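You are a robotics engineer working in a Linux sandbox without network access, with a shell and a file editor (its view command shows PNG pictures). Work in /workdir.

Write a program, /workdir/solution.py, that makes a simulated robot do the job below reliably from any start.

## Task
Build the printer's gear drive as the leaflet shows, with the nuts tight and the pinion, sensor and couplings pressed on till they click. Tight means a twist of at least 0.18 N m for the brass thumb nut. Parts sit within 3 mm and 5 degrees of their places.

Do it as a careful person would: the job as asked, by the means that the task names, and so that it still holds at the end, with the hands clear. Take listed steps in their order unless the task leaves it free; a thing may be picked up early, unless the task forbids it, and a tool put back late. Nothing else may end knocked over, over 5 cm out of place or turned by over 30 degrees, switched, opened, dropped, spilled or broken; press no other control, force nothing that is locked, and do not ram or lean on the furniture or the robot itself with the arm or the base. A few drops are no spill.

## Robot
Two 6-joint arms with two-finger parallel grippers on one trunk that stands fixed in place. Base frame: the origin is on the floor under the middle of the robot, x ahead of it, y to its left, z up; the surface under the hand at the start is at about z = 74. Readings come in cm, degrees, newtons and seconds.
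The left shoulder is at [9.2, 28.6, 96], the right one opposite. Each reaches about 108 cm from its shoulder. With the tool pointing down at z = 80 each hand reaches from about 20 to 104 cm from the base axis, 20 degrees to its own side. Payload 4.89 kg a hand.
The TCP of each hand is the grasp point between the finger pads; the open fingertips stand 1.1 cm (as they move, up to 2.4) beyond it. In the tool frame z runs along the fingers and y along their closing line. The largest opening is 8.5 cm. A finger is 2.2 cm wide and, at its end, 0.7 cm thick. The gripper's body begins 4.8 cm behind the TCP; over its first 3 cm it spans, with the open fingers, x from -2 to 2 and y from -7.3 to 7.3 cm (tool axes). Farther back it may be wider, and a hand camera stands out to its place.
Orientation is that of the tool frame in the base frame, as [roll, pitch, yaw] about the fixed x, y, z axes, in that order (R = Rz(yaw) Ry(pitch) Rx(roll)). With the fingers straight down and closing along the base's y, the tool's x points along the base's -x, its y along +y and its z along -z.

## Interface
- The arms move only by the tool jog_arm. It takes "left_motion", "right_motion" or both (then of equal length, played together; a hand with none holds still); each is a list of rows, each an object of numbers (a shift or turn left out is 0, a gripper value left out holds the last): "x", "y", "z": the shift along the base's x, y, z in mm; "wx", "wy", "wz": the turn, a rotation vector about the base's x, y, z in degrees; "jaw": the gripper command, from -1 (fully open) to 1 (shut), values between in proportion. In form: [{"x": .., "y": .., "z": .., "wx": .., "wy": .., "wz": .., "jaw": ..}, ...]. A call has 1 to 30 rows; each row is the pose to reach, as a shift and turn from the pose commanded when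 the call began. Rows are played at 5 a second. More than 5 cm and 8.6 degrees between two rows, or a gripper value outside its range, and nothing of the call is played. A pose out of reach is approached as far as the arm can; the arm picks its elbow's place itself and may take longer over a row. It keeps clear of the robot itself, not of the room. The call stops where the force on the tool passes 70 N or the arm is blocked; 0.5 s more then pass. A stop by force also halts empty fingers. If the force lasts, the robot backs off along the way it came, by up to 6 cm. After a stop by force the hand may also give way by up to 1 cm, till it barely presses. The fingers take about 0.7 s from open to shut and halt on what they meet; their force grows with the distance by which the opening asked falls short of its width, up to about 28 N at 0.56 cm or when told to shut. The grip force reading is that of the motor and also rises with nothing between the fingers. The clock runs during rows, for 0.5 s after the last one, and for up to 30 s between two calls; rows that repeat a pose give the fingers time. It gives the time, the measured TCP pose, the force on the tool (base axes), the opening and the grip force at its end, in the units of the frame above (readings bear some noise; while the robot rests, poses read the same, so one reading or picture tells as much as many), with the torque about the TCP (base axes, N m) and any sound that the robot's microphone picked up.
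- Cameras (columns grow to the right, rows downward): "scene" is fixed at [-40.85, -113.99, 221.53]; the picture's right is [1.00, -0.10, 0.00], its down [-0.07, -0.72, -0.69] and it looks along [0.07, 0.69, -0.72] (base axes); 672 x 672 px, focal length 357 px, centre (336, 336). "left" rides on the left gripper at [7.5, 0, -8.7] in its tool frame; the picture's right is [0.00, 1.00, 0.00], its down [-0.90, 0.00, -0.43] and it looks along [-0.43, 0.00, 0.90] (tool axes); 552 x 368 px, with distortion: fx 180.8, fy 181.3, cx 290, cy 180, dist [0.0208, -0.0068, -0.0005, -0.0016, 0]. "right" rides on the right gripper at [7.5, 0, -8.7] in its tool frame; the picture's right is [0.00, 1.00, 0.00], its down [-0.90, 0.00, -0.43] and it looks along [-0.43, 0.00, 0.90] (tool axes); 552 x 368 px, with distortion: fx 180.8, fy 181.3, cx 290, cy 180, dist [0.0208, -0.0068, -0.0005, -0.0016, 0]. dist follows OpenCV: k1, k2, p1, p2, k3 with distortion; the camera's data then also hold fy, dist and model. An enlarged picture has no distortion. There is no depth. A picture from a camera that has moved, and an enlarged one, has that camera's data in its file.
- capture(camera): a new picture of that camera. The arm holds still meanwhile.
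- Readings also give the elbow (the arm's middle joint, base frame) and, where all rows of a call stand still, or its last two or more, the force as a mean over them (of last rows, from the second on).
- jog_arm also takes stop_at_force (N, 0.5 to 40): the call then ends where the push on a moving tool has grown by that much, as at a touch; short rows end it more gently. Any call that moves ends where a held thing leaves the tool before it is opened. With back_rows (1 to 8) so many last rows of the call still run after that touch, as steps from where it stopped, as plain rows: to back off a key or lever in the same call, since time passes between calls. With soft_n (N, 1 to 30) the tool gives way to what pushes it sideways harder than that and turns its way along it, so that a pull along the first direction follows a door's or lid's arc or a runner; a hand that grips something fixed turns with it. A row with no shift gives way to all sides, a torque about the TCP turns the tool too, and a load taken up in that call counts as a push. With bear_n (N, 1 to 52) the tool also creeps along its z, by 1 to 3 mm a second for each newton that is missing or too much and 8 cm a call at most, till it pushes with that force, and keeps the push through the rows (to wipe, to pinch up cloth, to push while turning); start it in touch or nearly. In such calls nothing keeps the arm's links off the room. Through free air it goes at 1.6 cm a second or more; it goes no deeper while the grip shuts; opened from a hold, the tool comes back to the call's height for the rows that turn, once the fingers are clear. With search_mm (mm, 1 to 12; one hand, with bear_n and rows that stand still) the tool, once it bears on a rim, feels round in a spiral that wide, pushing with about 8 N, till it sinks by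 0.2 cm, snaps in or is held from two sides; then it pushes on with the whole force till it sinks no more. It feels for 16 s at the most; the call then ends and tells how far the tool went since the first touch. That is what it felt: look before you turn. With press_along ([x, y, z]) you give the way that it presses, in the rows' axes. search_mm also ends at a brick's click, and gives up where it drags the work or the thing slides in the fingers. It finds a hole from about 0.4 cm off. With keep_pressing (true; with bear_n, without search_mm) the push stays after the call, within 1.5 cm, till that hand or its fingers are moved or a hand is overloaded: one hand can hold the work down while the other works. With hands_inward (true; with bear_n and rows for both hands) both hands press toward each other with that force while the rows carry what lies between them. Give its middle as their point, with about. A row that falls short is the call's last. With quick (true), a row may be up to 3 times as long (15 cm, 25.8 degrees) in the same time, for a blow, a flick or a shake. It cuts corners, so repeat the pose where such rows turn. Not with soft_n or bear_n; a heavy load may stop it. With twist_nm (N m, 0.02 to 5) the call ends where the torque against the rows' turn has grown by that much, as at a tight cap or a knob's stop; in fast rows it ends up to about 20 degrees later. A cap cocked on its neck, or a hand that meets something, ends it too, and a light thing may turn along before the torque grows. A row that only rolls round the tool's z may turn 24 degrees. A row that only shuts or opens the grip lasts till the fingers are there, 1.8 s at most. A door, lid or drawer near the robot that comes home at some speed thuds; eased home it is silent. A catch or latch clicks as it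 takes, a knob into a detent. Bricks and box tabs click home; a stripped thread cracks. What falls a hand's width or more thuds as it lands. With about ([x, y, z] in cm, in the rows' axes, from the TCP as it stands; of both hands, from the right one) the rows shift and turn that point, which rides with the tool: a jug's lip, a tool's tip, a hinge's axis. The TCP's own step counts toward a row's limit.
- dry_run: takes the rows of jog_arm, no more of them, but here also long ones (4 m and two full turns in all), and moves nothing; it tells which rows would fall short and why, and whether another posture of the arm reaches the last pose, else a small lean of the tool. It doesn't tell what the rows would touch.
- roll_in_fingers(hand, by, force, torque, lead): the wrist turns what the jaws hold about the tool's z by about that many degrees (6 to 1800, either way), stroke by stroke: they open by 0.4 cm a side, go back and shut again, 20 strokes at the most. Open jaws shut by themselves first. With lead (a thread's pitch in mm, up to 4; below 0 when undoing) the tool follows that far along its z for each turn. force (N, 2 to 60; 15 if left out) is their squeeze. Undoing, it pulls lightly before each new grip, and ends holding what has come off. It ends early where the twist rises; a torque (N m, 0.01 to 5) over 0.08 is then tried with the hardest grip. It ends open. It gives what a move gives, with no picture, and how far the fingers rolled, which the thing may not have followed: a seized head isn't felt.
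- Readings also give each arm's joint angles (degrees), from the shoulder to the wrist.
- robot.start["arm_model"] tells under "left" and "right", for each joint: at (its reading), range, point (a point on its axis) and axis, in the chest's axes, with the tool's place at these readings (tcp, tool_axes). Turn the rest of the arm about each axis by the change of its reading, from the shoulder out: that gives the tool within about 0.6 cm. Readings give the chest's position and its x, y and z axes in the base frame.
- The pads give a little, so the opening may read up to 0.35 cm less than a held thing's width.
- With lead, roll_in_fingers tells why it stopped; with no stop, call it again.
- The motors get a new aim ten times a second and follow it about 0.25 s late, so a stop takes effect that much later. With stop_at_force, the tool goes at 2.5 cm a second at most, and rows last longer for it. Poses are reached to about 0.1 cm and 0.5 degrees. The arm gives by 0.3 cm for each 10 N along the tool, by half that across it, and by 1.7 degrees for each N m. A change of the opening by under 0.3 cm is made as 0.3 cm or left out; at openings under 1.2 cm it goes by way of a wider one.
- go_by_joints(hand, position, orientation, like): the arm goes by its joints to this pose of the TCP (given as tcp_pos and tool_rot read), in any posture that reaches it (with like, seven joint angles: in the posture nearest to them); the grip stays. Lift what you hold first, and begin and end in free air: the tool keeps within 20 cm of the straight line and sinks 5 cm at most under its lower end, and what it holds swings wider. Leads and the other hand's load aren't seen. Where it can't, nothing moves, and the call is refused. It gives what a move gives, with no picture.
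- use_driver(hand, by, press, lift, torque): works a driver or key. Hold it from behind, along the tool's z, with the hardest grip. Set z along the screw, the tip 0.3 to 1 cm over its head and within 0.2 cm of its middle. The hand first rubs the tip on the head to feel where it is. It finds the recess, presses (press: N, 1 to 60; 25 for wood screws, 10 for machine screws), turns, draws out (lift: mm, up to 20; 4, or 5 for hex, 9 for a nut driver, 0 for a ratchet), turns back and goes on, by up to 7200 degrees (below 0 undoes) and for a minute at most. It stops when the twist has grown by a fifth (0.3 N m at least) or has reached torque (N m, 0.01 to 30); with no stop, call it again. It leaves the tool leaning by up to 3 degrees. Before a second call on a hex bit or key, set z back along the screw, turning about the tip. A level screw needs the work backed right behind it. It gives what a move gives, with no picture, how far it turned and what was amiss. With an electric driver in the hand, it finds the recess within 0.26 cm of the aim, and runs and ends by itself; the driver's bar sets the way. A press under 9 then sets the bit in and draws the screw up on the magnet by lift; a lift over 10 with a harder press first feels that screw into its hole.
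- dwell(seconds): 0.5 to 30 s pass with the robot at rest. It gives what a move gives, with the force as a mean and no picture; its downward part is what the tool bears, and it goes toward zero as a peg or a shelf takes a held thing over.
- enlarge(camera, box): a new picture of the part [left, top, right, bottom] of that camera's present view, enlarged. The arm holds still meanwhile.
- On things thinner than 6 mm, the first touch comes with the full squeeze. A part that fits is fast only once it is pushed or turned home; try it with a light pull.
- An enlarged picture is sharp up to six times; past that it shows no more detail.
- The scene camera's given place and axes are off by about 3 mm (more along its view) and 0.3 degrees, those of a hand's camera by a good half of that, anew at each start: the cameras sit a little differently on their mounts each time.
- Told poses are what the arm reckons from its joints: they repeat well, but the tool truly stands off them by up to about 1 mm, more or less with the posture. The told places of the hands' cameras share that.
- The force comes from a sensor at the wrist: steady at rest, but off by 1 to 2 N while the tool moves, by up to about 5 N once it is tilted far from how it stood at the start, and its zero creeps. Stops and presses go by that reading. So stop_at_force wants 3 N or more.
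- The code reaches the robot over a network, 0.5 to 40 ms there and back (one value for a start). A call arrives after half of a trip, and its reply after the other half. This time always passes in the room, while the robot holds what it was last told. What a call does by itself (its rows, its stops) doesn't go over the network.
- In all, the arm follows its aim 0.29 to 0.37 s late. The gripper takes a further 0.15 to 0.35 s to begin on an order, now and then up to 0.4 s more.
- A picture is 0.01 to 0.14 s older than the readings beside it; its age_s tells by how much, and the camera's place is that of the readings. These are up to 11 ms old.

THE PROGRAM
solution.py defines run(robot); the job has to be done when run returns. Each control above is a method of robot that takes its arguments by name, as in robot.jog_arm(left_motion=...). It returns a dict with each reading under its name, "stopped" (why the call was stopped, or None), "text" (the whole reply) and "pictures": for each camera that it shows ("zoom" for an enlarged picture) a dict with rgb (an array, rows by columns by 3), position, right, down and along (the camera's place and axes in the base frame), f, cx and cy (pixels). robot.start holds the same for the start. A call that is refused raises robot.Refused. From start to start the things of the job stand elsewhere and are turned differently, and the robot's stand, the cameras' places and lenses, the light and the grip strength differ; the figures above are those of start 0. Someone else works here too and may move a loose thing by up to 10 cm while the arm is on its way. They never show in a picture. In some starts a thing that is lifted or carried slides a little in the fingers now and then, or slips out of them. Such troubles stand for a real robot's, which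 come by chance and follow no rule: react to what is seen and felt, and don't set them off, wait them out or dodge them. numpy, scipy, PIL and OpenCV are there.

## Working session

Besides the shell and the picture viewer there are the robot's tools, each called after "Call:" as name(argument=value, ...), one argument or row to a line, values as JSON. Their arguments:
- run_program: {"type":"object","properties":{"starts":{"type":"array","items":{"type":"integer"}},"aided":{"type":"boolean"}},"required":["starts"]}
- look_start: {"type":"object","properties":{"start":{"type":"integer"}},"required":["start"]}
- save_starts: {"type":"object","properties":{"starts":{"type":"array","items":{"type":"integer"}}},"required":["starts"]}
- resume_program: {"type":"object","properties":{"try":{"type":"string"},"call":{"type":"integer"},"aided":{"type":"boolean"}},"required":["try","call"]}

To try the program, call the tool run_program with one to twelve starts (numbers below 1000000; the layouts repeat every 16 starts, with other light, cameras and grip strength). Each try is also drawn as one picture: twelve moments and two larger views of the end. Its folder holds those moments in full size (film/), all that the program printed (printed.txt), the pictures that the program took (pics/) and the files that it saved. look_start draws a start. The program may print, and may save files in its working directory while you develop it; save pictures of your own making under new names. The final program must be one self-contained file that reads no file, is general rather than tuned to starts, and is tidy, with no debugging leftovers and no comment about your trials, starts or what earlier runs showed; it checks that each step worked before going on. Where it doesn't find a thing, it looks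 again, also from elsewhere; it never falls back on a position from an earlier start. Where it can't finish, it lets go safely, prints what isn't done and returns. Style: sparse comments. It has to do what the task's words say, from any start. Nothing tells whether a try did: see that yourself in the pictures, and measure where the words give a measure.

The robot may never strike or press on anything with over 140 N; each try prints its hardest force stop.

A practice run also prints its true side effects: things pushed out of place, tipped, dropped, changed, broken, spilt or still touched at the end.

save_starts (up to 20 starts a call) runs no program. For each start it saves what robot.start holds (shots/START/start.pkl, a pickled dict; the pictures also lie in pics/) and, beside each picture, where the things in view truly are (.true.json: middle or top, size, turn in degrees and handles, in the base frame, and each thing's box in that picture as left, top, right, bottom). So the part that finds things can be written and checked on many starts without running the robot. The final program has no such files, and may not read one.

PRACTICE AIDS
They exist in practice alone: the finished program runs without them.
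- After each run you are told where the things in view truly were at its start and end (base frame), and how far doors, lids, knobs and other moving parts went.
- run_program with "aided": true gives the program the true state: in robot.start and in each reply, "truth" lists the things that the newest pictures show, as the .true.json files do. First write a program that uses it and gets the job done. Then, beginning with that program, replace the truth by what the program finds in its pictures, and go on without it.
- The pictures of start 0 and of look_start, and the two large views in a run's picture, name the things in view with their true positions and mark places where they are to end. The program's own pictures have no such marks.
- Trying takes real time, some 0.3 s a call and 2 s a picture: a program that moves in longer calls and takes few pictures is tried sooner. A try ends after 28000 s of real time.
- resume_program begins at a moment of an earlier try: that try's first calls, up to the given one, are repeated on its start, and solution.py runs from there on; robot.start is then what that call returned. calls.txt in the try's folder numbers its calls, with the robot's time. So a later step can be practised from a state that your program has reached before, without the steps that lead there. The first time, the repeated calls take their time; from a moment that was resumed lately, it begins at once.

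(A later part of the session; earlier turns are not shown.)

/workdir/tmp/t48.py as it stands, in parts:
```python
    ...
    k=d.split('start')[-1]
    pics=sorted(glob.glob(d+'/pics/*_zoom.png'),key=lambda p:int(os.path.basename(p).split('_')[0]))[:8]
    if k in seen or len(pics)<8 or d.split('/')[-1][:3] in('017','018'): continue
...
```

View /workdir/runs/021_start85/film.png

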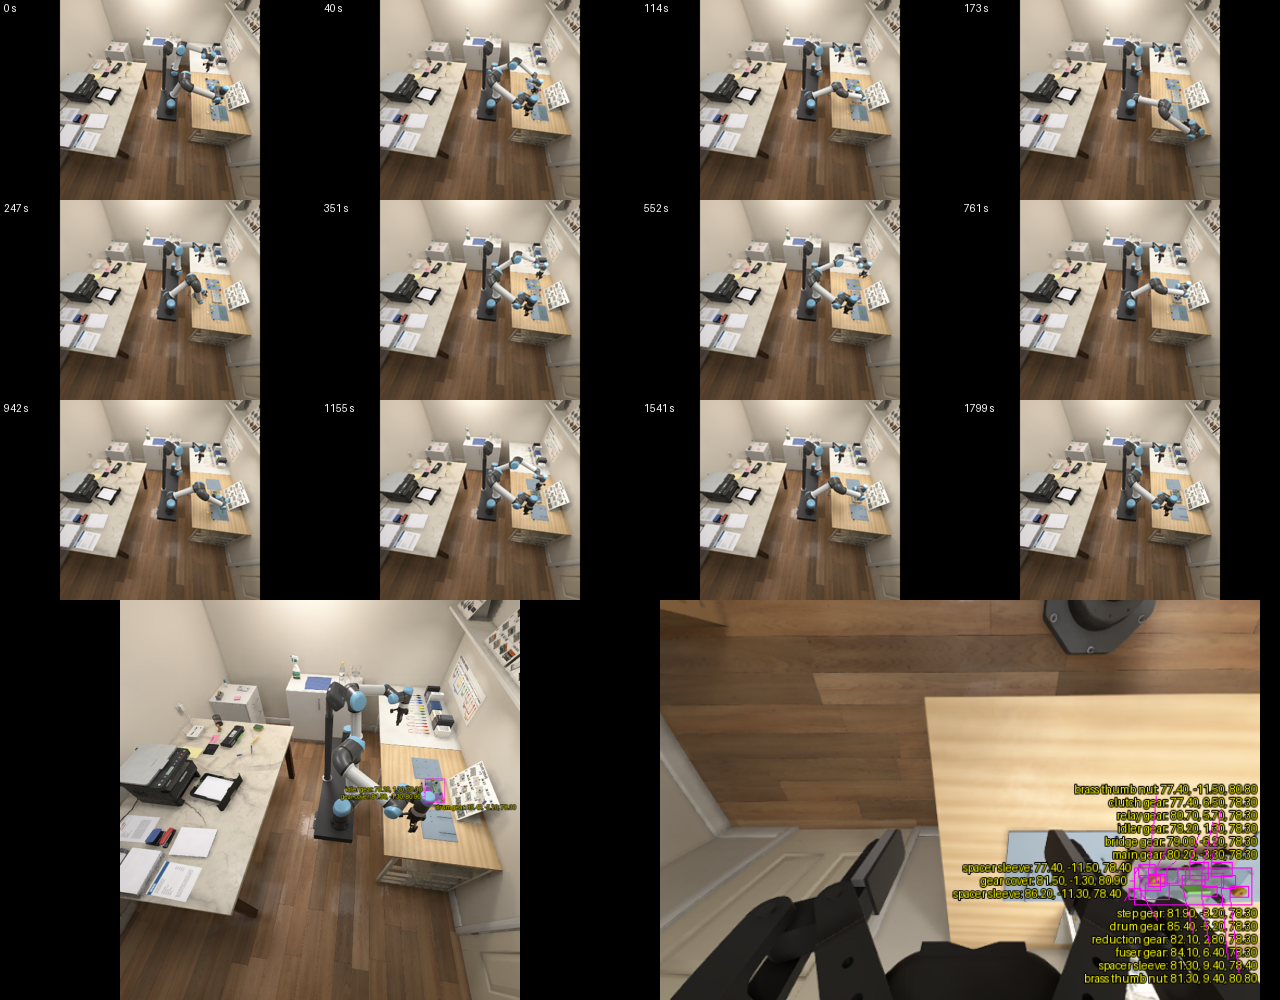

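```bash
cd /workdir/tmp && cat > last.py <<'EOF'
import sys,glob,os,cv2,numpy as np
ims=[]
for d in sorted(glob.glob(f'/workdir/runs/{sys.argv[1]}_start*'),key=lambda d:int(d.split('start')[-1])):
    p=max(glob.glob(d+'/pics/*_zoom.png'),key=lambda p:int(os.path.basename(p).split('_')[0]))
    im=cv2.imread(p)[::-1,::-1].copy(); h,w=im.shape[:2]
    im=cv2.resize(im[int(h*.12):int(h*.88),int(w*.12):int(w*.88)],(720,480),interpolation=cv2.INTER_AREA)
    cv2.putText(im,d.split('start')[-1],(8,30),0,1,(0,0,255),2); ims.append(im)
for k in range(0,len(ims),6):
    g=ims[k:k+6]; g+=[np.zeros_like(g[0])]*(6-len(g))
    cv2.imwrite(f'last{k//6}.png',np.vstack([np.hstack(g[i:i+2]) for i in (0,2,4)]))
EOF
python last.py 021; cd ..; for s in 82 83 84 85 86 87 88 89 90 91 92 93; do cmp -s runs/021_start$s/solution.py solution.py && echo -n "same "; echo "$s rolls $(grep -c roll_in runs/021_start$s/calls.txt) stopped $(grep -c Stopped runs/021_start$s/printed.txt) slips $(grep -c slipped runs/021_start$s/printed.txt)"; done
```

```text
same 82 rolls 9 stopped 0 slips 1
same 83 rolls 9 stopped 0 slips 0
same 84 rolls 9 stopped 0 slips 2
same 85 rolls 9 stopped 0 slips 5
same 86 rolls 9 stopped 0 slips 3
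same 87 rolls 9 stopped 0 slips 0
same 88 rolls 9 stopped 0 slips 0
same 89 rolls 9 stopped 0 slips 0
same 90 rolls 9 stopped 0 slips 0
same 91 rolls 9 stopped 0 slips 0
same 92 rolls 9 stopped 0 slips 0
same 93 rolls 9 stopped 0 slips 0
```

View /workdir/tmp/last0.png

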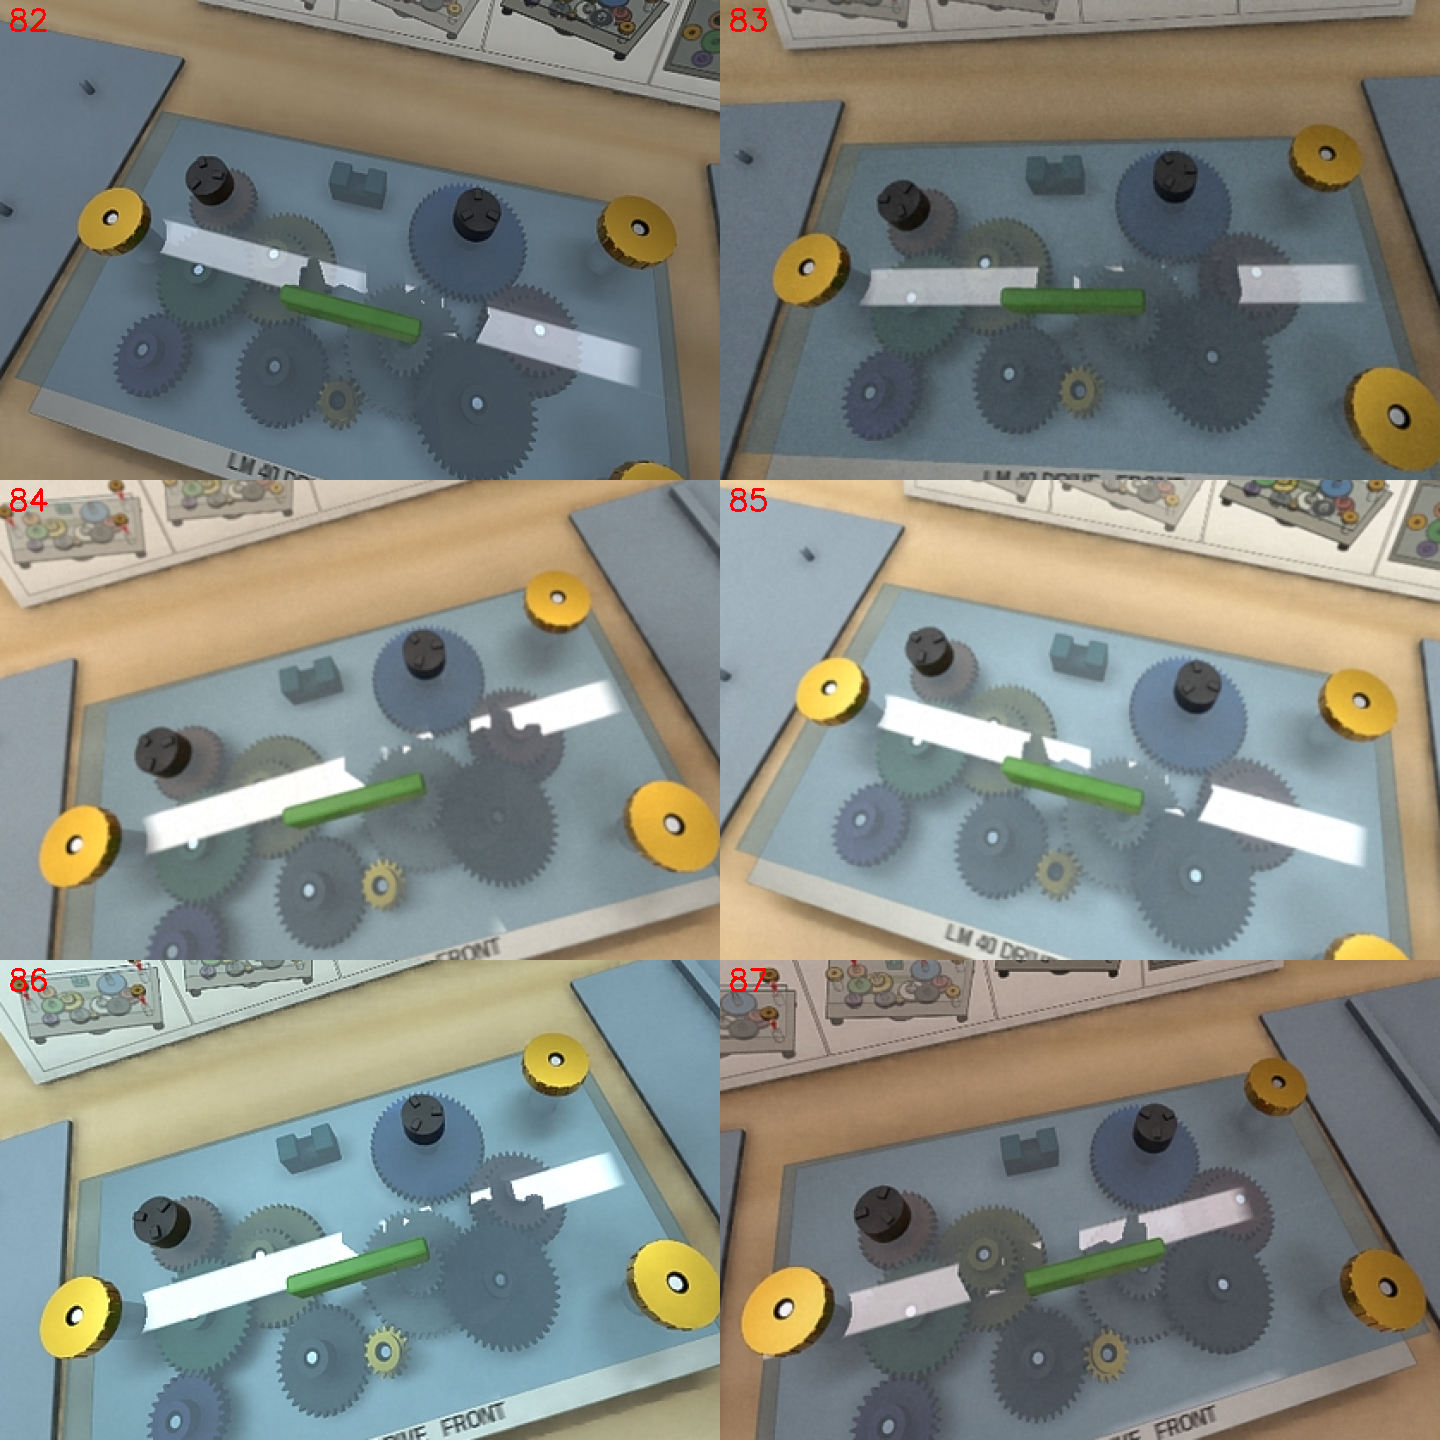

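View /workdir/tmp/last1.png

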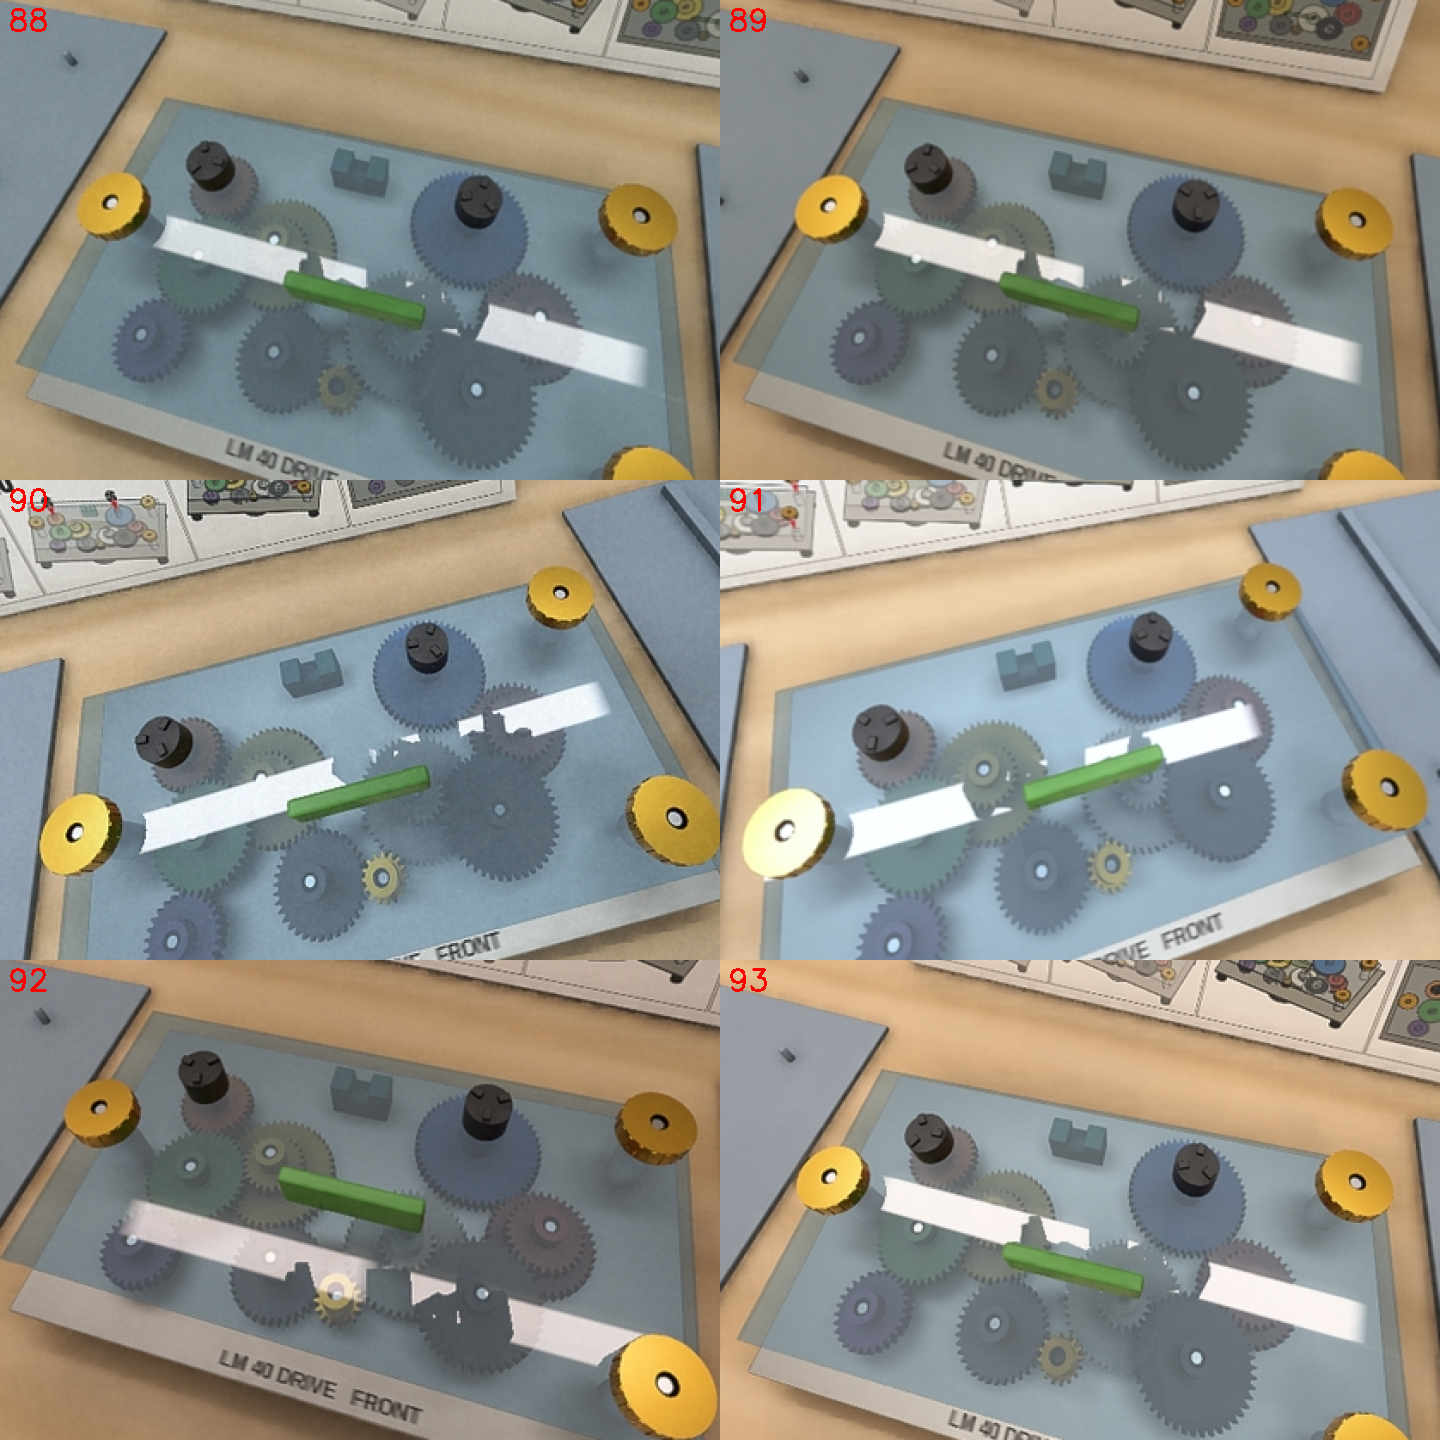

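Call:
run_program(
  starts=[94,95,96,97,110,111,112,113,101,104,106,108],
)

```text
start 94: the program ran to its end; ended at 1764 s after 569 calls; force stops 0; side effects: none; picture: runs/022_start94/film.png
truly, at the start (base frame, cm): main gear middle [81.4, 23.2, 75.9], turned -90.0 degrees; bridge gear middle [75.0, 33.9, 75.9], turned 12.0 degrees; step gear middle [88.5, 9.9, 75.9], turned 176.0 degrees; drum gear middle [73.0, 14.4, 75.9], turned -90.0 degrees; idler gear middle [78.9, 14.8, 75.9], turned 88.0 degrees; reduction gear middle [93.5, 25.2, 75.9], turned 144.0 degrees; relay gear middle [89.9, 15.9, 76.0], turned 9.0 degrees; fuser gear middle [99.0, 7.5, 75.3], turned -164.0 degrees; clutch gear middle [70.2, 24.7, 75.9], turned 0.0 degrees; gear cover middle [89.0, -33.3, 76.5], turned 94.0 degrees; spacer sleeve middle [77.9, -35.9, 76.0], turned 114.0 degrees; spacer sleeve middle [79.2, -23.5, 76.0], turned -11.0 degrees; spacer sleeve middle [76.1, -32.5, 76.0], turned 114.0 degrees; brass thumb nut middle [71.6, -25.0, 75.3], turned -90.0 degrees; brass thumb nut middle [71.6, -30.8, 75.3], turned -90.0 degrees; brass thumb nut middle [63.6, -36.8, 74.7], turned -98.0 degrees
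truly, at the end (base frame, cm): main gear middle [80.3, -8.4, 78.3], turned -101.0 degrees; bridge gear middle [78.9, -11.3, 78.3], turned -56.0 degrees; step gear middle [81.9, -13.4, 78.3], turned -121.0 degrees; drum gear middle [85.4, -10.5, 78.3], turned -56.0 degrees; idler gear middle [78.3, -3.8, 78.3], turned 47.0 degrees; reduction gear middle [82.3, -2.4, 78.3], turned 84.0 degrees; relay gear middle [81.0, 0.5, 78.3], turned -53.0 degrees; fuser gear middle [84.4, 1.1, 78.3], turned 120.0 degrees; clutch gear middle [77.7, 1.4, 78.3], turned 4.0 degrees; gear cover middle [81.6, -6.4, 80.9], turned -90.0 degrees; spacer sleeve middle [81.8, 4.3, 78.4], turned 172.0 degrees; spacer sleeve middle [85.9, -16.6, 78.4], turned -7.0 degrees; spacer sleeve middle [77.1, -16.5, 78.4], turned 126.0 degrees; brass thumb nut middle [86.0, -16.6, 80.8], turned -93.0 degrees; brass thumb nut middle [77.2, -16.5, 80.8], turned -72.0 degrees; brass thumb nut middle [81.7, 4.2, 80.8], turned -115.0 degrees
pinion for pinion: it slipped out of the fingers
step for step: it slipped out of the fingers
step for step: it isn't where it was seen
step for step: it can't be gripped as it lies
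step for step: it can't be gripped as it lies
step for step: it can't be gripped as it lies
fuser for fuser: it slipped out of the fingers

start 95: the program ran to its end; ended at 1441 s after 453 calls; force stops 0; side effects: none; picture: runs/022_start95/film.png
truly, at the start (base frame, cm): main gear middle [81.4, 28.2, 75.9], turned -90.0 degrees; bridge gear middle [72.1, 33.8, 75.9], turned 15.0 degrees; step gear middle [87.6, 17.3, 75.9], turned -159.0 degrees; drum gear middle [73.0, 19.4, 75.9], turned -90.0 degrees; idler gear middle [94.7, 39.9, 75.8], turned -120.0 degrees; reduction gear middle [94.5, 28.0, 75.8], turned -168.0 degrees; relay gear middle [68.2, 42.1, 75.3], turned 76.0 degrees; fuser gear middle [84.9, 41.4, 75.9], turned 155.0 degrees; clutch gear middle [70.6, 28.1, 75.9], turned -163.0 degrees; gear cover middle [87.4, -30.8, 76.5], turned -90.0 degrees; spacer sleeve middle [85.1, -16.4, 75.4], turned -169.0 degrees; spacer sleeve middle [78.8, -28.5, 76.0], turned 14.0 degrees; brass thumb nut middle [71.6, -20.0, 75.3], turned -90.0 degrees; brass thumb nut middle [71.6, -25.8, 75.3], turned -90.0 degrees; brass thumb nut middle [57.2, -32.8, 74.7], turned -141.0 degrees; drive coupling middle [72.3, -31.3, 75.3], turned 45.0 degrees
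truly, at the end (base frame, cm): main gear middle [80.3, -3.4, 78.3], turned -138.0 degrees; bridge gear middle [78.9, -6.4, 78.3], turned -74.0 degrees; step gear middle [81.9, -8.3, 78.3], turned 142.0 degrees; drum gear middle [85.4, -5.3, 78.3], turned -97.0 degrees; idler gear middle [78.2, 1.2, 78.3], turned -175.0 degrees; reduction gear middle [82.1, 2.7, 78.3], turned -168.0 degrees; relay gear middle [80.7, 5.6, 78.3], turned 35.0 degrees; fuser gear middle [84.2, 6.2, 78.3], turned 128.0 degrees; clutch gear middle [77.4, 6.4, 78.3], turned 169.0 degrees; gear cover middle [81.6, -1.3, 80.9], turned -89.0 degrees; spacer sleeve middle [77.4, -11.6, 78.4], turned 175.0 degrees; spacer sleeve middle [81.4, 9.3, 78.4], turned 83.0 degrees; spacer sleeve middle [86.1, -11.5, 78.4], turned -69.0 degrees; brass thumb nut middle [81.4, 9.3, 80.8], turned -98.0 degrees; brass thumb nut middle [86.1, -11.5, 80.8], turned -103.0 degrees; brass thumb nut middle [77.3, -11.6, 80.8], turned -123.0 degrees
pinion for pinion: it slipped out of the fingers

start 96: the program ran to its end; ended at 1583 s after 521 calls; force stops 0; side effects: none; picture: runs/022_start96/film.png
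truly, at the start (base frame, cm): main gear middle [80.0, 35.3, 75.9], turned 99.0 degrees; bridge gear middle [71.4, 44.9, 75.9], turned -163.0 degrees; step gear middle [82.3, 25.7, 75.9], turned 82.0 degrees; drum gear middle [73.0, 29.4, 75.9], turned -90.0 degrees; idler gear middle [69.8, 53.0, 75.6], turned 83.0 degrees; reduction gear middle [90.1, 42.0, 75.9], turned -93.0 degrees; relay gear middle [91.3, 51.3, 75.9], turned 54.0 degrees; fuser gear middle [84.7, 44.9, 75.9], turned 8.0 degrees; clutch gear middle [73.0, 38.2, 75.9], turned -90.0 degrees; gear cover middle [87.4, -20.8, 76.5], turned -90.0 degrees; spacer sleeve middle [76.7, -28.4, 76.0], turned 38.0 degrees; spacer sleeve middle [77.5, -11.8, 76.0], turned 71.0 degrees; spacer sleeve middle [75.2, -20.8, 76.0], turned -127.0 degrees; brass thumb nut middle [71.6, -10.0, 75.3], turned -90.0 degrees; brass thumb nut middle [51.7, -11.7, 74.7], turned 169.0 degrees; brass thumb nut middle [57.7, -24.2, 74.7], turned 70.0 degrees
truly, at the end (base frame, cm): main gear middle [80.3, 6.7, 78.3], turned 100.0 degrees; bridge gear middle [79.0, 3.8, 78.3], turned -131.0 degrees; step gear middle [82.0, 1.8, 78.3], turned 40.0 degrees; drum gear middle [85.4, 4.8, 78.3], turned -87.0 degrees; idler gear middle [78.1, 11.3, 78.3], turned -6.0 degrees; reduction gear middle [82.1, 12.8, 78.3], turned -154.0 degrees; relay gear middle [80.7, 15.7, 78.3], turned -36.0 degrees; fuser gear middle [84.1, 16.4, 78.3], turned 8.0 degrees; clutch gear middle [77.4, 16.5, 78.3], turned -85.0 degrees; gear cover middle [81.6, 8.9, 80.9], turned -89.0 degrees; spacer sleeve middle [77.4, -1.4, 78.4], turned 72.0 degrees; spacer sleeve middle [81.4, 19.4, 78.4], turned 118.0 degrees; spacer sleeve middle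 [86.2, -1.2, 78.4], turned -109.0 degrees; brass thumb nut middle [86.2, -1.3, 80.8], turned -132.0 degrees; brass thumb nut middle [81.3, 19.4, 80.8], turned -176.0 degrees; brass thumb nut middle [77.4, -1.5, 80.8], turned 19.0 degrees
pinion for pinion: it slipped out of the fingers
step for step: it slipped out of the fingers
nut for left stud: it slipped out of the fingers
nut for back stud: it slipped out of the fingers

start 97: the program ran to its end; ended at 1543 s after 502 calls; force stops 0; side effects: none; picture: runs/022_start97/film.png
truly, at the start (base frame, cm): main gear middle [77.9, 23.7, 75.9], turned -62.0 degrees; bridge gear middle [69.3, 32.7, 75.9], turned -118.0 degrees; step gear middle [92.6, 13.8, 75.9], turned -110.0 degrees; drum gear middle [73.0, 14.4, 75.9], turned -90.0 degrees; idler gear middle [76.2, 34.7, 75.9], turned -177.0 degrees; reduction gear middle [90.6, 29.0, 75.9], turned 64.0 degrees; relay gear middle [81.4, 14.4, 75.9], turned -90.0 degrees; fuser gear middle [81.7, 37.4, 75.3], turned 7.0 degrees; clutch gear middle [71.5, 25.5, 75.9], turned 127.0 degrees; gear cover middle [89.1, -39.5, 76.5], turned -91.0 degrees; spacer sleeve middle [76.1, -39.6, 76.0], turned -68.0 degrees; spacer sleeve middle [73.1, -44.8, 76.0], turned 152.0 degrees; spacer sleeve middle [78.2, -29.6, 76.0], turned 108.0 degrees; brass thumb nut middle [71.6, -25.0, 75.3], turned -90.0 degrees; brass thumb nut middle [71.6, -30.8, 75.3], turned -90.0 degrees; brass thumb nut middle [61.4, -36.4, 74.7], turned 119.0 degrees
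truly, at the end (base frame, cm): main gear middle [80.4, -8.3, 78.3], turned -77.0 degrees; bridge gear middle [79.0, -11.2, 78.3], turned -179.0 degrees; step gear middle [82.0, -13.3, 78.3], turned -140.0 degrees; drum gear middle [85.5, -10.3, 78.3], turned -57.0 degrees; idler gear middle [78.4, -3.7, 78.3], turned 124.0 degrees; reduction gear middle [82.3, -2.2, 78.3], turned 18.0 degrees; relay gear middle [80.9, 0.6, 78.3], turned -137.0 degrees; fuser gear middle [84.4, 1.3, 78.3], turned -23.0 degrees; clutch gear middle [77.7, 1.5, 78.3], turned 128.0 degrees; gear cover middle [81.7, -6.2, 80.9], turned -90.0 degrees; spacer sleeve middle [77.3, -16.5, 78.4], turned -50.0 degrees; spacer sleeve middle [81.7, 4.4, 78.4], turned -140.0 degrees; spacer sleeve middle [86.1, -16.5, 78.4], turned 110.0 degrees; brass thumb nut middle [81.7, 4.3, 80.8], turned -105.0 degrees; brass thumb nut middle [77.3, -16.5, 80.8], turned -92.0 degrees; brass thumb nut middle [86.1, -16.4, 80.8], turned 143.0 degrees
Looking round: the frame isn't where it was seen
reduction for reduction: it isn't where it was seen
fuser for fuser: it slipped out of the fingers

start 110: the program ran to its end; ended at 1454 s after 464 calls; force stops 0; side effects: none; picture: runs/022_start110/film.png
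truly, at the start (base frame, cm): main gear middle [81.4, 23.2, 75.9], turned -90.0 degrees; bridge gear middle [75.0, 33.9, 75.9], turned 12.0 degrees; step gear middle [88.5, 9.9, 75.9], turned 177.0 degrees; drum gear middle [73.0, 14.4, 75.9], turned -90.0 degrees; idler gear middle [78.9, 14.8, 75.9], turned 88.0 degrees; reduction gear middle [93.5, 25.2, 75.9], turned 144.0 degrees; relay gear middle [89.9, 16.0, 76.0], turned 9.0 degrees; fuser gear middle [99.0, 7.5, 75.3], turned -164.0 degrees; clutch gear middle [70.2, 24.7, 75.9], turned 0.0 degrees; gear cover middle [89.0, -33.3, 76.5], turned 94.0 degrees; spacer sleeve middle [77.9, -35.9, 76.0], turned 114.0 degrees; spacer sleeve middle [79.2, -23.5, 76.0], turned -11.0 degrees; spacer sleeve middle [76.1, -32.5, 76.0], turned 114.0 degrees; brass thumb nut middle [71.6, -25.0, 75.3], turned -90.0 degrees; brass thumb nut middle [71.6, -30.8, 75.3], turned -90.0 degrees; brass thumb nut middle [63.7, -36.8, 74.7], turned -98.0 degrees
truly, at the end (base frame, cm): main gear middle [80.5, -8.4, 78.3], turned -102.0 degrees; bridge gear middle [79.1, -11.3, 78.3], turned -50.0 degrees; step gear middle [82.0, -13.4, 78.3], turned 156.0 degrees; drum gear middle [85.6, -10.4, 78.3], turned -57.0 degrees; idler gear middle [78.5, -3.7, 78.3], turned 46.0 degrees; reduction gear middle [82.4, -2.3, 78.3], turned 83.0 degrees; relay gear middle [81.1, 0.6, 78.3], turned -52.0 degrees; fuser gear middle [84.5, 1.2, 78.3], turned 7.0 degrees; clutch gear middle [77.8, 1.5, 78.3], turned 3.0 degrees; gear cover middle [81.7, -6.4, 80.9], turned -90.0 degrees; spacer sleeve middle [77.3, -16.5, 78.4], turned 115.0 degrees; spacer sleeve middle [81.9, 4.3, 78.4], turned 64.0 degrees; spacer sleeve middle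 [86.1, -16.6, 78.4], turned 118.0 degrees; brass thumb nut middle [81.9, 4.3, 80.8], turned -96.0 degrees; brass thumb nut middle [86.1, -16.6, 80.8], turned -121.0 degrees; brass thumb nut middle [77.3, -16.5, 80.8], turned -119.0 degrees
step for step: it slipped out of the fingers

start 111: the program ran to its end; ended at 1483 s after 458 calls; force stops 0; side effects: none; picture: runs/022_start111/film.png
truly, at the start (base frame, cm): main gear middle [81.4, 28.2, 75.9], turned -90.0 degrees; bridge gear middle [72.1, 33.8, 75.9], turned 15.0 degrees; step gear middle [87.6, 17.3, 75.9], turned -159.0 degrees; drum gear middle [73.0, 19.4, 75.9], turned -90.0 degrees; idler gear middle [94.7, 39.9, 75.8], turned -120.0 degrees; reduction gear middle [94.5, 28.0, 75.8], turned -168.0 degrees; relay gear middle [68.2, 42.1, 75.3], turned 76.0 degrees; fuser gear middle [84.9, 41.4, 75.9], turned 155.0 degrees; clutch gear middle [70.6, 28.1, 75.9], turned -163.0 degrees; gear cover middle [87.4, -30.8, 76.5], turned -90.0 degrees; spacer sleeve middle [85.1, -16.4, 75.4], turned -169.0 degrees; spacer sleeve middle [78.8, -28.5, 76.0], turned 14.0 degrees; spacer sleeve middle [79.0, -42.5, 76.0], turned -70.0 degrees; brass thumb nut middle [71.6, -20.0, 75.3], turned -90.0 degrees; brass thumb nut middle [71.6, -25.8, 75.3], turned -90.0 degrees; brass thumb nut middle [57.2, -32.8, 74.7], turned -141.0 degrees
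truly, at the end (base frame, cm): main gear middle [80.1, -3.2, 78.3], turned -135.0 degrees; bridge gear middle [78.8, -6.1, 78.3], turned -73.0 degrees; step gear middle [81.9, -8.1, 78.3], turned 143.0 degrees; drum gear middle [85.3, -5.0, 78.3], turned -99.0 degrees; idler gear middle [77.9, 1.3, 78.3], turned -160.0 degrees; reduction gear middle [81.8, 3.0, 78.3], turned -180.0 degrees; relay gear middle [80.4, 5.8, 78.3], turned 35.0 degrees; fuser gear middle [83.8, 6.5, 78.3], turned 128.0 degrees; clutch gear middle [77.1, 6.5, 78.3], turned 169.0 degrees; gear cover middle [81.4, -1.0, 80.9], turned -88.0 degrees; spacer sleeve middle [77.3, -11.4, 78.4], turned 176.0 degrees; spacer sleeve middle [86.1, -11.1, 78.4], turned 16.0 degrees; spacer sleeve middle [81.0, 9.5, 78.4], turned -3.0 degrees; brass thumb nut middle [81.0, 9.5, 80.8], turned -134.0 degrees; brass thumb nut middle [77.3, -11.4, 80.8], turned -92.0 degrees; brass thumb nut middle [86.1, -11.1, 80.8], turned -155.0 degrees

start 112: the program ran to its end; ended at 1600 s after 527 calls; force stops 0; side effects: none; picture: runs/022_start112/film.png
truly, at the start (base frame, cm): main gear middle [80.0, 35.3, 75.9], turned 99.0 degrees; bridge gear middle [71.4, 44.9, 75.9], turned -163.0 degrees; step gear middle [82.3, 25.7, 75.9], turned 82.0 degrees; drum gear middle [73.0, 29.4, 75.9], turned -90.0 degrees; idler gear middle [69.8, 53.0, 75.6], turned 83.0 degrees; reduction gear middle [90.1, 42.0, 75.9], turned -93.0 degrees; relay gear middle [91.3, 51.3, 75.9], turned 54.0 degrees; fuser gear middle [84.7, 44.9, 75.9], turned 8.0 degrees; clutch gear middle [73.0, 38.2, 75.9], turned -90.0 degrees; gear cover middle [87.4, -20.8, 76.5], turned -90.0 degrees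; spacer sleeve middle [76.7, -28.4, 76.0], turned 38.0 degrees; spacer sleeve middle [77.5, -11.8, 76.0], turned 71.0 degrees; spacer sleeve middle [75.2, -20.8, 76.0], turned -127.0 degrees; brass thumb nut middle [71.6, -10.0, 75.3], turned -90.0 degrees; brass thumb nut middle [51.7, -11.7, 74.7], turned 169.0 degrees; brass thumb nut middle [57.7, -24.2, 74.7], turned 70.0 degrees
truly, at the end (base frame, cm): main gear middle [80.2, 6.7, 78.3], turned 78.0 degrees; bridge gear middle [78.9, 3.8, 78.3], turned -132.0 degrees; step gear middle [81.8, 1.7, 78.3], turned 66.0 degrees; drum gear middle [85.4, 4.6, 78.3], turned -14.0 degrees; idler gear middle [78.3, 11.3, 78.3], turned 21.0 degrees; reduction gear middle [82.3, 12.7, 78.3], turned -155.0 degrees; relay gear middle [81.0, 15.6, 78.3], turned 52.0 degrees; fuser gear middle [84.4, 16.2, 78.3], turned -7.0 degrees; clutch gear middle [77.7, 16.5, 78.3], turned -26.0 degrees; gear cover middle [81.6, 8.8, 80.9], turned -90.0 degrees; spacer sleeve middle [77.1, -1.4, 78.4], turned 52.0 degrees; spacer sleeve middle [85.9, -1.5, 78.4], turned 37.0 degrees; spacer sleeve middle [81.7, 19.3, 78.4], turned -39.0 degrees; brass thumb nut middle [85.9, -1.5, 80.8], turned -135.0 degrees; brass thumb nut middle [77.1, -1.4, 80.8], turned 166.0 degrees; brass thumb nut middle [81.7, 19.3, 80.8], turned 59.0 degrees
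pinion for pinion: it slipped out of the fingers
drum for drum: it slipped out of the fingers
clutch for clutch: it slipped out of the fingers

start 113: the program ran to its end; ended at 1447 s after 450 calls; force stops 0; side effects: none; picture: runs/022_start113/film.png
truly, at the start (base frame, cm): main gear middle [77.9, 23.7, 75.9], turned -62.0 degrees; bridge gear middle [69.3, 32.7, 75.9], turned -118.0 degrees; step gear middle [92.6, 13.8, 75.9], turned -110.0 degrees; drum gear middle [73.0, 14.4, 75.9], turned -90.0 degrees; idler gear middle [76.2, 34.7, 75.9], turned -177.0 degrees; reduction gear middle [90.6, 29.0, 75.9], turned 64.0 degrees; relay gear middle [81.4, 14.4, 75.9], turned -90.0 degrees; fuser gear middle [81.7, 37.4, 75.3], turned 7.0 degrees; clutch gear middle [71.5, 25.5, 75.9], turned 127.0 degrees; gear cover middle [89.1, -39.5, 76.5], turned -91.0 degrees; spacer sleeve middle [76.1, -39.6, 76.0], turned -68.0 degrees; spacer sleeve middle [73.1, -44.8, 76.0], turned 152.0 degrees; spacer sleeve middle [78.2, -29.6, 76.0], turned 108.0 degrees; brass thumb nut middle [71.6, -25.0, 75.3], turned -90.0 degrees; brass thumb nut middle [71.6, -30.8, 75.3], turned -90.0 degrees; brass thumb nut middle [61.4, -36.4, 74.7], turned 119.0 degrees
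truly, at the end (base frame, cm): main gear middle [80.3, -8.4, 78.3], turned -77.0 degrees; bridge gear middle [79.0, -11.3, 78.3], turned 170.0 degrees; step gear middle [82.0, -13.3, 78.3], turned -141.0 degrees; drum gear middle [85.4, -10.3, 78.3], turned -55.0 degrees; idler gear middle [78.2, -3.8, 78.3], turned 124.0 degrees; reduction gear middle [82.2, -2.3, 78.3], turned 6.0 degrees; relay gear middle [80.8, 0.6, 78.3], turned -139.0 degrees; fuser gear middle [84.2, 1.2, 78.3], turned 10.0 degrees; clutch gear middle [77.5, 1.4, 78.3], turned 128.0 degrees; gear cover middle [81.6, -6.3, 80.9], turned -89.0 degrees; spacer sleeve middle [77.4, -16.5, 78.4], turned -66.0 degrees; spacer sleeve middle [81.5, 4.3, 78.4], turned -141.0 degrees; spacer sleeve middle [86.1, -16.4, 78.4], turned 110.0 degrees; brass thumb nut middle [81.5, 4.3, 80.8], turned -107.0 degrees; brass thumb nut middle [86.2, -16.4, 80.8], turned -122.0 degrees; brass thumb nut middle [77.4, -16.6, 80.8], turned 117.0 degrees

start 101: the program ran to its end; ended at 1715 s after 530 calls; force stops 0; side effects: none; picture: runs/022_start101/film.png
truly, at the start (base frame, cm): main gear middle [78.6, 29.4, 75.9], turned -8.0 degrees; bridge gear middle [70.0, 39.6, 75.9], turned -139.0 degrees; step gear middle [91.0, 14.8, 75.9], turned -176.0 degrees; drum gear middle [73.0, 19.4, 75.9], turned -90.0 degrees; idler gear middle [90.7, 34.1, 75.9], turned -176.0 degrees; reduction gear middle [89.8, 28.2, 75.9], turned -90.0 degrees; relay gear middle [81.8, 22.6, 75.9], turned 33.0 degrees; fuser gear middle [83.4, 38.8, 75.9], turned -52.0 degrees; clutch gear middle [71.2, 25.0, 75.9], turned 174.0 degrees; gear cover middle [87.4, -30.8, 76.5], turned -90.0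 degrees; spacer sleeve middle [73.2, -30.2, 76.0], turned 127.0 degrees; spacer sleeve middle [81.3, -15.0, 74.6], turned -6.0 degrees; spacer sleeve middle [78.1, -46.9, 74.6], turned 177.0 degrees; brass thumb nut middle [71.6, -20.0, 75.3], turned -90.0 degrees; brass thumb nut middle [71.6, -25.8, 75.3], turned -90.0 degrees; brass thumb nut middle [64.1, -33.9, 74.7], turned 5.0 degrees
truly, at the end (base frame, cm): main gear middle [80.3, -3.4, 78.3], turned -38.0 degrees; bridge gear middle [78.9, -6.3, 78.3], turned 128.0 degrees; step gear middle [81.8, -8.4, 78.3], turned 124.0 degrees; drum gear middle [85.3, -5.5, 78.3], turned -103.0 degrees; idler gear middle [78.3, 1.2, 78.3], turned 79.0 degrees; reduction gear middle [82.3, 2.6, 78.3], turned -152.0 degrees; relay gear middle [81.0, 5.5, 78.3], turned -13.0 degrees; fuser gear middle [84.4, 6.1, 78.3], turned -85.0 degrees; clutch gear middle [77.7, 6.5, 78.3], turned 140.0 degrees; gear cover middle [81.6, -1.4, 80.9], turned -90.0 degrees; spacer sleeve middle [81.7, 9.3, 78.4], turned 171.0 degrees; spacer sleeve middle [77.1, -11.5, 78.4], turned -65.0 degrees; spacer sleeve middle [85.9, -11.6, 78.4], turned -143.0 degrees; brass thumb nut middle [85.9, -11.6, 80.8], turned -89.0 degrees; brass thumb nut middle [77.1, -11.5, 80.8], turned -104.0 degrees; brass thumb nut middle [81.7, 9.2, 80.8], turned 8.0 degrees
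sleeve for left stud: it isn't where it was seen
sleeve for front stud: it isn't where it was seen

start 104: the program ran to its end; ended at 1465 s after 437 calls; force stops 0; side effects: none; picture: runs/022_start104/film.png
truly, at the start (base frame, cm): main gear middle [80.6, 27.8, 75.9], turned -142.0 degrees; bridge gear middle [71.3, 35.8, 75.9], turned 44.0 degrees; step gear middle [83.9, 11.8, 75.9], turned -173.0 degrees; drum gear middle [74.3, 15.3, 75.9], turned -88.0 degrees; idler gear middle [84.5, 37.6, 75.9], turned 76.0 degrees; reduction gear middle [93.5, 36.0, 75.9], turned 159.0 degrees; relay gear middle [82.4, 18.3, 75.9], turned 74.0 degrees; fuser gear middle [93.3, 14.2, 75.9], turned 47.0 degrees; clutch gear middle [67.5, 26.1, 75.3], turned -74.0 degrees; gear cover middle [87.4, -35.8, 76.5], turned -90.0 degrees; spacer sleeve middle [73.0, -30.6, 76.0], turned -79.0 degrees; spacer sleeve middle [77.9, -26.9, 76.0], turned 48.0 degrees; spacer sleeve middle [77.2, -34.2, 76.0], turned -90.0 degrees; brass thumb nut middle [75.8, -21.4, 74.8], turned -171.0 degrees; brass thumb nut middle [59.3, -31.7, 74.7], turned 0.0 degrees; brass thumb nut middle [68.0, -47.9, 75.0], turned 162.0 degrees
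truly, at the end (base frame, cm): main gear middle [80.4, -8.4, 78.3], turned -158.0 degrees; bridge gear middle [79.0, -11.3, 78.3], turned -16.0 degrees; step gear middle [82.0, -13.4, 78.3], turned 126.0 degrees; drum gear middle [85.5, -10.4, 78.3], turned -56.0 degrees; idler gear middle [78.4, -3.7, 78.3], turned 15.0 degrees; reduction gear middle [82.4, -2.3, 78.3], turned 173.0 degrees; relay gear middle [81.1, 0.6, 78.3], turned 31.0 degrees; fuser gear middle [84.5, 1.1, 78.3], turned 47.0 degrees; clutch gear middle [77.8, 1.5, 78.3], turned -53.0 degrees; gear cover middle [81.8, -6.3, 80.9], turned -90.0 degrees; spacer sleeve middle [81.8, 4.3, 78.4], turned -11.0 degrees; spacer sleeve middle [77.2, -16.5, 78.4], turned 61.0 degrees; spacer sleeve middle [86.0, -16.6, 78.4], turned -96.0 degrees; brass thumb nut middle [86.0, -16.6, 80.8], turned 110.0 degrees; brass thumb nut middle [81.8, 4.3, 80.8], turned -18.0 degrees; brass thumb nut middle [77.2, -16.5, 80.8], turned 159.0 degrees

start 106: the program ran to its end; ended at 1586 s after 478 calls; force stops 0; side effects: none; picture: runs/022_start106/film.png
truly, at the start (base frame, cm): main gear middle [86.4, 23.2, 75.9], turned -90.0 degrees; bridge gear middle [75.9, 36.0, 75.9], turned -162.0 degrees; step gear middle [95.4, 18.9, 75.9], turned -173.0 degrees; drum gear middle [78.0, 14.4, 75.9], turned -90.0 degrees; idler gear middle [99.4, 28.7, 75.8], turned 48.0 degrees; reduction gear middle [88.7, 33.8, 75.9], turned -179.0 degrees; relay gear middle [88.1, 15.8, 76.0], turned 44.0 degrees; fuser gear middle [82.3, 38.0, 75.3], turned 161.0 degrees; clutch gear middle [80.8, 29.1, 75.9], turned 26.0 degrees; gear cover middle [92.4, -35.8, 76.5], turned -90.0 degrees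; spacer sleeve middle [80.8, -30.2, 76.0], turned 114.0 degrees; spacer sleeve middle [79.5, -35.2, 76.0], turned -177.0 degrees; spacer sleeve middle [88.1, -50.0, 75.4], turned 102.0 degrees; brass thumb nut middle [76.6, -25.0, 75.3], turned -90.0 degrees; brass thumb nut middle [62.5, -27.1, 74.7], turned 92.0 degrees; brass thumb nut middle [67.2, -36.6, 74.7], turned -112.0 degrees
truly, at the end (base frame, cm): main gear middle [85.3, -8.4, 78.3], turned -146.0 degrees; bridge gear middle [84.0, -11.2, 78.3], turned 168.0 degrees; step gear middle [86.9, -13.3, 78.3], turned 141.0 degrees; drum gear middle [90.5, -10.3, 78.3], turned -103.0 degrees; idler gear middle [83.3, -3.8, 78.3], turned 28.0 degrees; reduction gear middle [87.3, -2.3, 78.3], turned 177.0 degrees; relay gear middle [85.9, 0.6, 78.3], turned -1.0 degrees; fuser gear middle [89.4, 1.2, 78.3], turned 91.0 degrees; clutch gear middle [82.6, 1.5, 78.3], turned 24.0 degrees; gear cover middle [86.7, -6.3, 80.9], turned -89.0 degrees; spacer sleeve middle [91.1, -16.5, 78.4], turned 127.0 degrees; spacer sleeve middle [82.3, -16.5, 78.4], turned -144.0 degrees; spacer sleeve middle [86.7, 4.3, 78.4], turned -144.0 degrees; brass thumb nut middle [91.1, -16.5, 80.8], turned -103.0 degrees; brass thumb nut middle [82.3, -16.5, 80.8], turned 108.0 degrees; brass thumb nut middle [86.6, 4.3, 80.8], turned -75.0 degrees

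start 108: the program ran to its end; ended at 1597 s after 491 calls; force stops 0; side effects: none; picture: runs/022_start108/film.png
truly, at the start (base frame, cm): main gear middle [86.1, 34.4, 75.9], turned 171.0 degrees; bridge gear middle [78.0, 37.0, 75.9], turned -90.0 degrees; step gear middle [93.0, 34.4, 75.9], turned -93.0 degrees; drum gear middle [78.0, 19.4, 75.9], turned -90.0 degrees; idler gear middle [100.1, 38.3, 75.7], turned 174.0 degrees; reduction gear middle [93.8, 41.4, 75.9], turned 103.0 degrees; relay gear middle [89.0, 26.3, 75.9], turned 37.0 degrees; fuser gear middle [85.2, 45.1, 75.3], turned -162.0 degrees; clutch gear middle [80.2, 26.7, 75.9], turned -10.0 degrees; gear cover middle [92.4, -30.8, 76.5], turned -90.0 degrees; spacer sleeve middle [79.0, -32.2, 76.0], turned 90.0 degrees; spacer sleeve middle [83.1, -27.8, 76.0], turned -127.0 degrees; spacer sleeve middle [89.9, -15.0, 74.6], turned 6.0 degrees; brass thumb nut middle [82.3, -17.9, 75.3], turned 77.0 degrees; brass thumb nut middle [76.6, -25.8, 75.3], turned -90.0 degrees; brass thumb nut middle [61.3, -36.7, 74.7], turned -114.0 degrees
truly, at the end (base frame, cm): main gear middle [85.0, -3.4, 78.3], turned 170.0 degrees; bridge gear middle [83.6, -6.3, 78.3], turned -139.0 degrees; step gear middle [86.5, -8.4, 78.3], turned -170.0 degrees; drum gear middle [90.1, -5.5, 78.3], turned -102.0 degrees; idler gear middle [83.0, 1.2, 78.3], turned 112.0 degrees; reduction gear middle [87.0, 2.6, 78.3], turned 45.0 degrees; relay gear middle [85.7, 5.5, 78.3], turned -37.0 degrees; fuser gear middle [89.1, 6.1, 78.3], turned -132.0 degrees; clutch gear middle [82.4, 6.5, 78.3], turned -38.0 degrees; gear cover middle [86.4, -1.4, 80.9], turned -91.0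 degrees; spacer sleeve middle [90.7, -11.6, 78.4], turned 79.0 degrees; spacer sleeve middle [86.5, 9.2, 78.4], turned -111.0 degrees; spacer sleeve middle [81.8, -11.5, 78.4], turned -164.0 degrees; brass thumb nut middle [81.8, -11.5, 80.8], turned 12.0 degrees; brass thumb nut middle [90.6, -11.6, 80.8], turned -110.0 degrees; brass thumb nut middle [86.5, 9.2, 80.8], turned -97.0 degrees
sleeve for left stud: it isn't where it was seen
sleeve for front stud: it slipped out of the fingers
coupling for fuser: it slipped out of the fingers
coupling for drum: it isn't where it was seen
```

```bash
cd /workdir/tmp && python last.py 022; cd ..; for d in runs/022_start*; do cmp -s $d/solution.py solution.py && echo -n "same "; echo "$d rolls $(grep -c roll_in $d/calls.txt) stopped $(grep -c Stopped $d/printed.txt) slips $(grep -c slipped $d/printed.txt)"; done; cat runs/02[12]_start*/printed.txt | sed 's/^[^:]*: //' | sort | uniq -c; grep -l slipped runs/02[12]_start*/printed.txt | wc -l; grep -h "roll_in_fingers" runs/020_start8*/log.txt | grep "torque asked" | cut -c1-420 | head -6
```

```text
same runs/022_start101 rolls 9 stopped 0 slips 0
same runs/022_start104 rolls 9 stopped 0 slips 0
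same runs/022_start106 rolls 9 stopped 0 slips 0
same runs/022_start108 rolls 9 stopped 0 slips 2
same runs/022_start110 rolls 9 stopped 0 slips 1
same runs/022_start111 rolls 9 stopped 0 slips 0
same runs/022_start112 rolls 9 stopped 0 slips 3
same runs/022_start113 rolls 9 stopped 0 slips 0
same runs/022_start94 rolls 9 stopped 0 slips 3
same runs/022_start95 rolls 9 stopped 0 slips 1
same runs/022_start96 rolls 9 stopped 0 slips 4
same runs/022_start97 rolls 9 stopped 0 slips 1
      1 it can't be brought to its place as it is held
      3 it can't be gripped as it lies
     26 it isn't where it was seen
     26 it slipped out of the fingers
      1 the frame isn't where it was seen
      1 the grip missed
11
[370 994s 1934r]      roll_in_fingers left {'hand': 'left', 'by': 1800, 'force': 20, 'torque': 0.27, 'lead': 1.0} [81.79, 19.36, 83.0] F [-0.5, 1.1, -0.6] Tz 0.01 w 3.84 fingers rolled: 162.0 | strokes: 4 | stopped: the twist at the wrist rose to the torque asked for
[398 1188s 2388r]      roll_in_fingers right {'hand': 'right', 'by': 1800, 'force': 20, 'torque': 0.27, 'lead': 1.0} [86.15, -1.49, 83.01] F [0.5, -0.5, 0.2] Tz -0.02 w 3.95 fingers rolled: 83.0 | strokes: 3 | stopped: the twist at the wrist rose to the torque asked for
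[425 1381s 2770r]      roll_in_fingers right {'hand': 'right', 'by': 1800, 'force': 20, 'torque': 0.27, 'lead': 1.0} [77.35, -1.47, 82.96] F [0.5, -0.2, 0.1] Tz -0.01 w 3.84 fingers rolled: 81.0 | strokes: 3 | stopped: the twist at the wrist rose to the torque asked for
[367 922s 1914r]      roll_in_fingers right {'hand': 'right', 'by': 1800, 'force': 20, 'torque': 0.27, 'lead': 1.0} [81.86, 4.34, 83.06] F [0.2, 0.2, 0.7] Tz 0.0 w 3.83 fingers rolled: 82.0 | strokes: 3 | stopped: the twist at the wrist rose to the torque asked for
[394 1118s 2361r]      roll_in_fingers right {'hand': 'right', 'by': 1800, 'force': 20, 'torque': 0.27, 'lead': 1.0} [86.23, -16.49, 82.89] F [-0.3, -0.3, -0.1] Tz 0.01 w 3.83 fingers rolled: 107.0 | strokes: 3 | stopped: the twist at the wrist rose to the torque asked for
[421 1328s 2854r]      roll_in_fingers right {'hand': 'right', 'by': 1800, 'force': 20, 'torque': 0.27, 'lead': 1.0} [77.23, -16.42, 83.05] F [-0.1, 0.1, 0.1] Tz 0.0 w 3.83 fingers rolled: 161.0 | strokes: 4 | stopped: the twist at the wrist rose to the torque asked for
```

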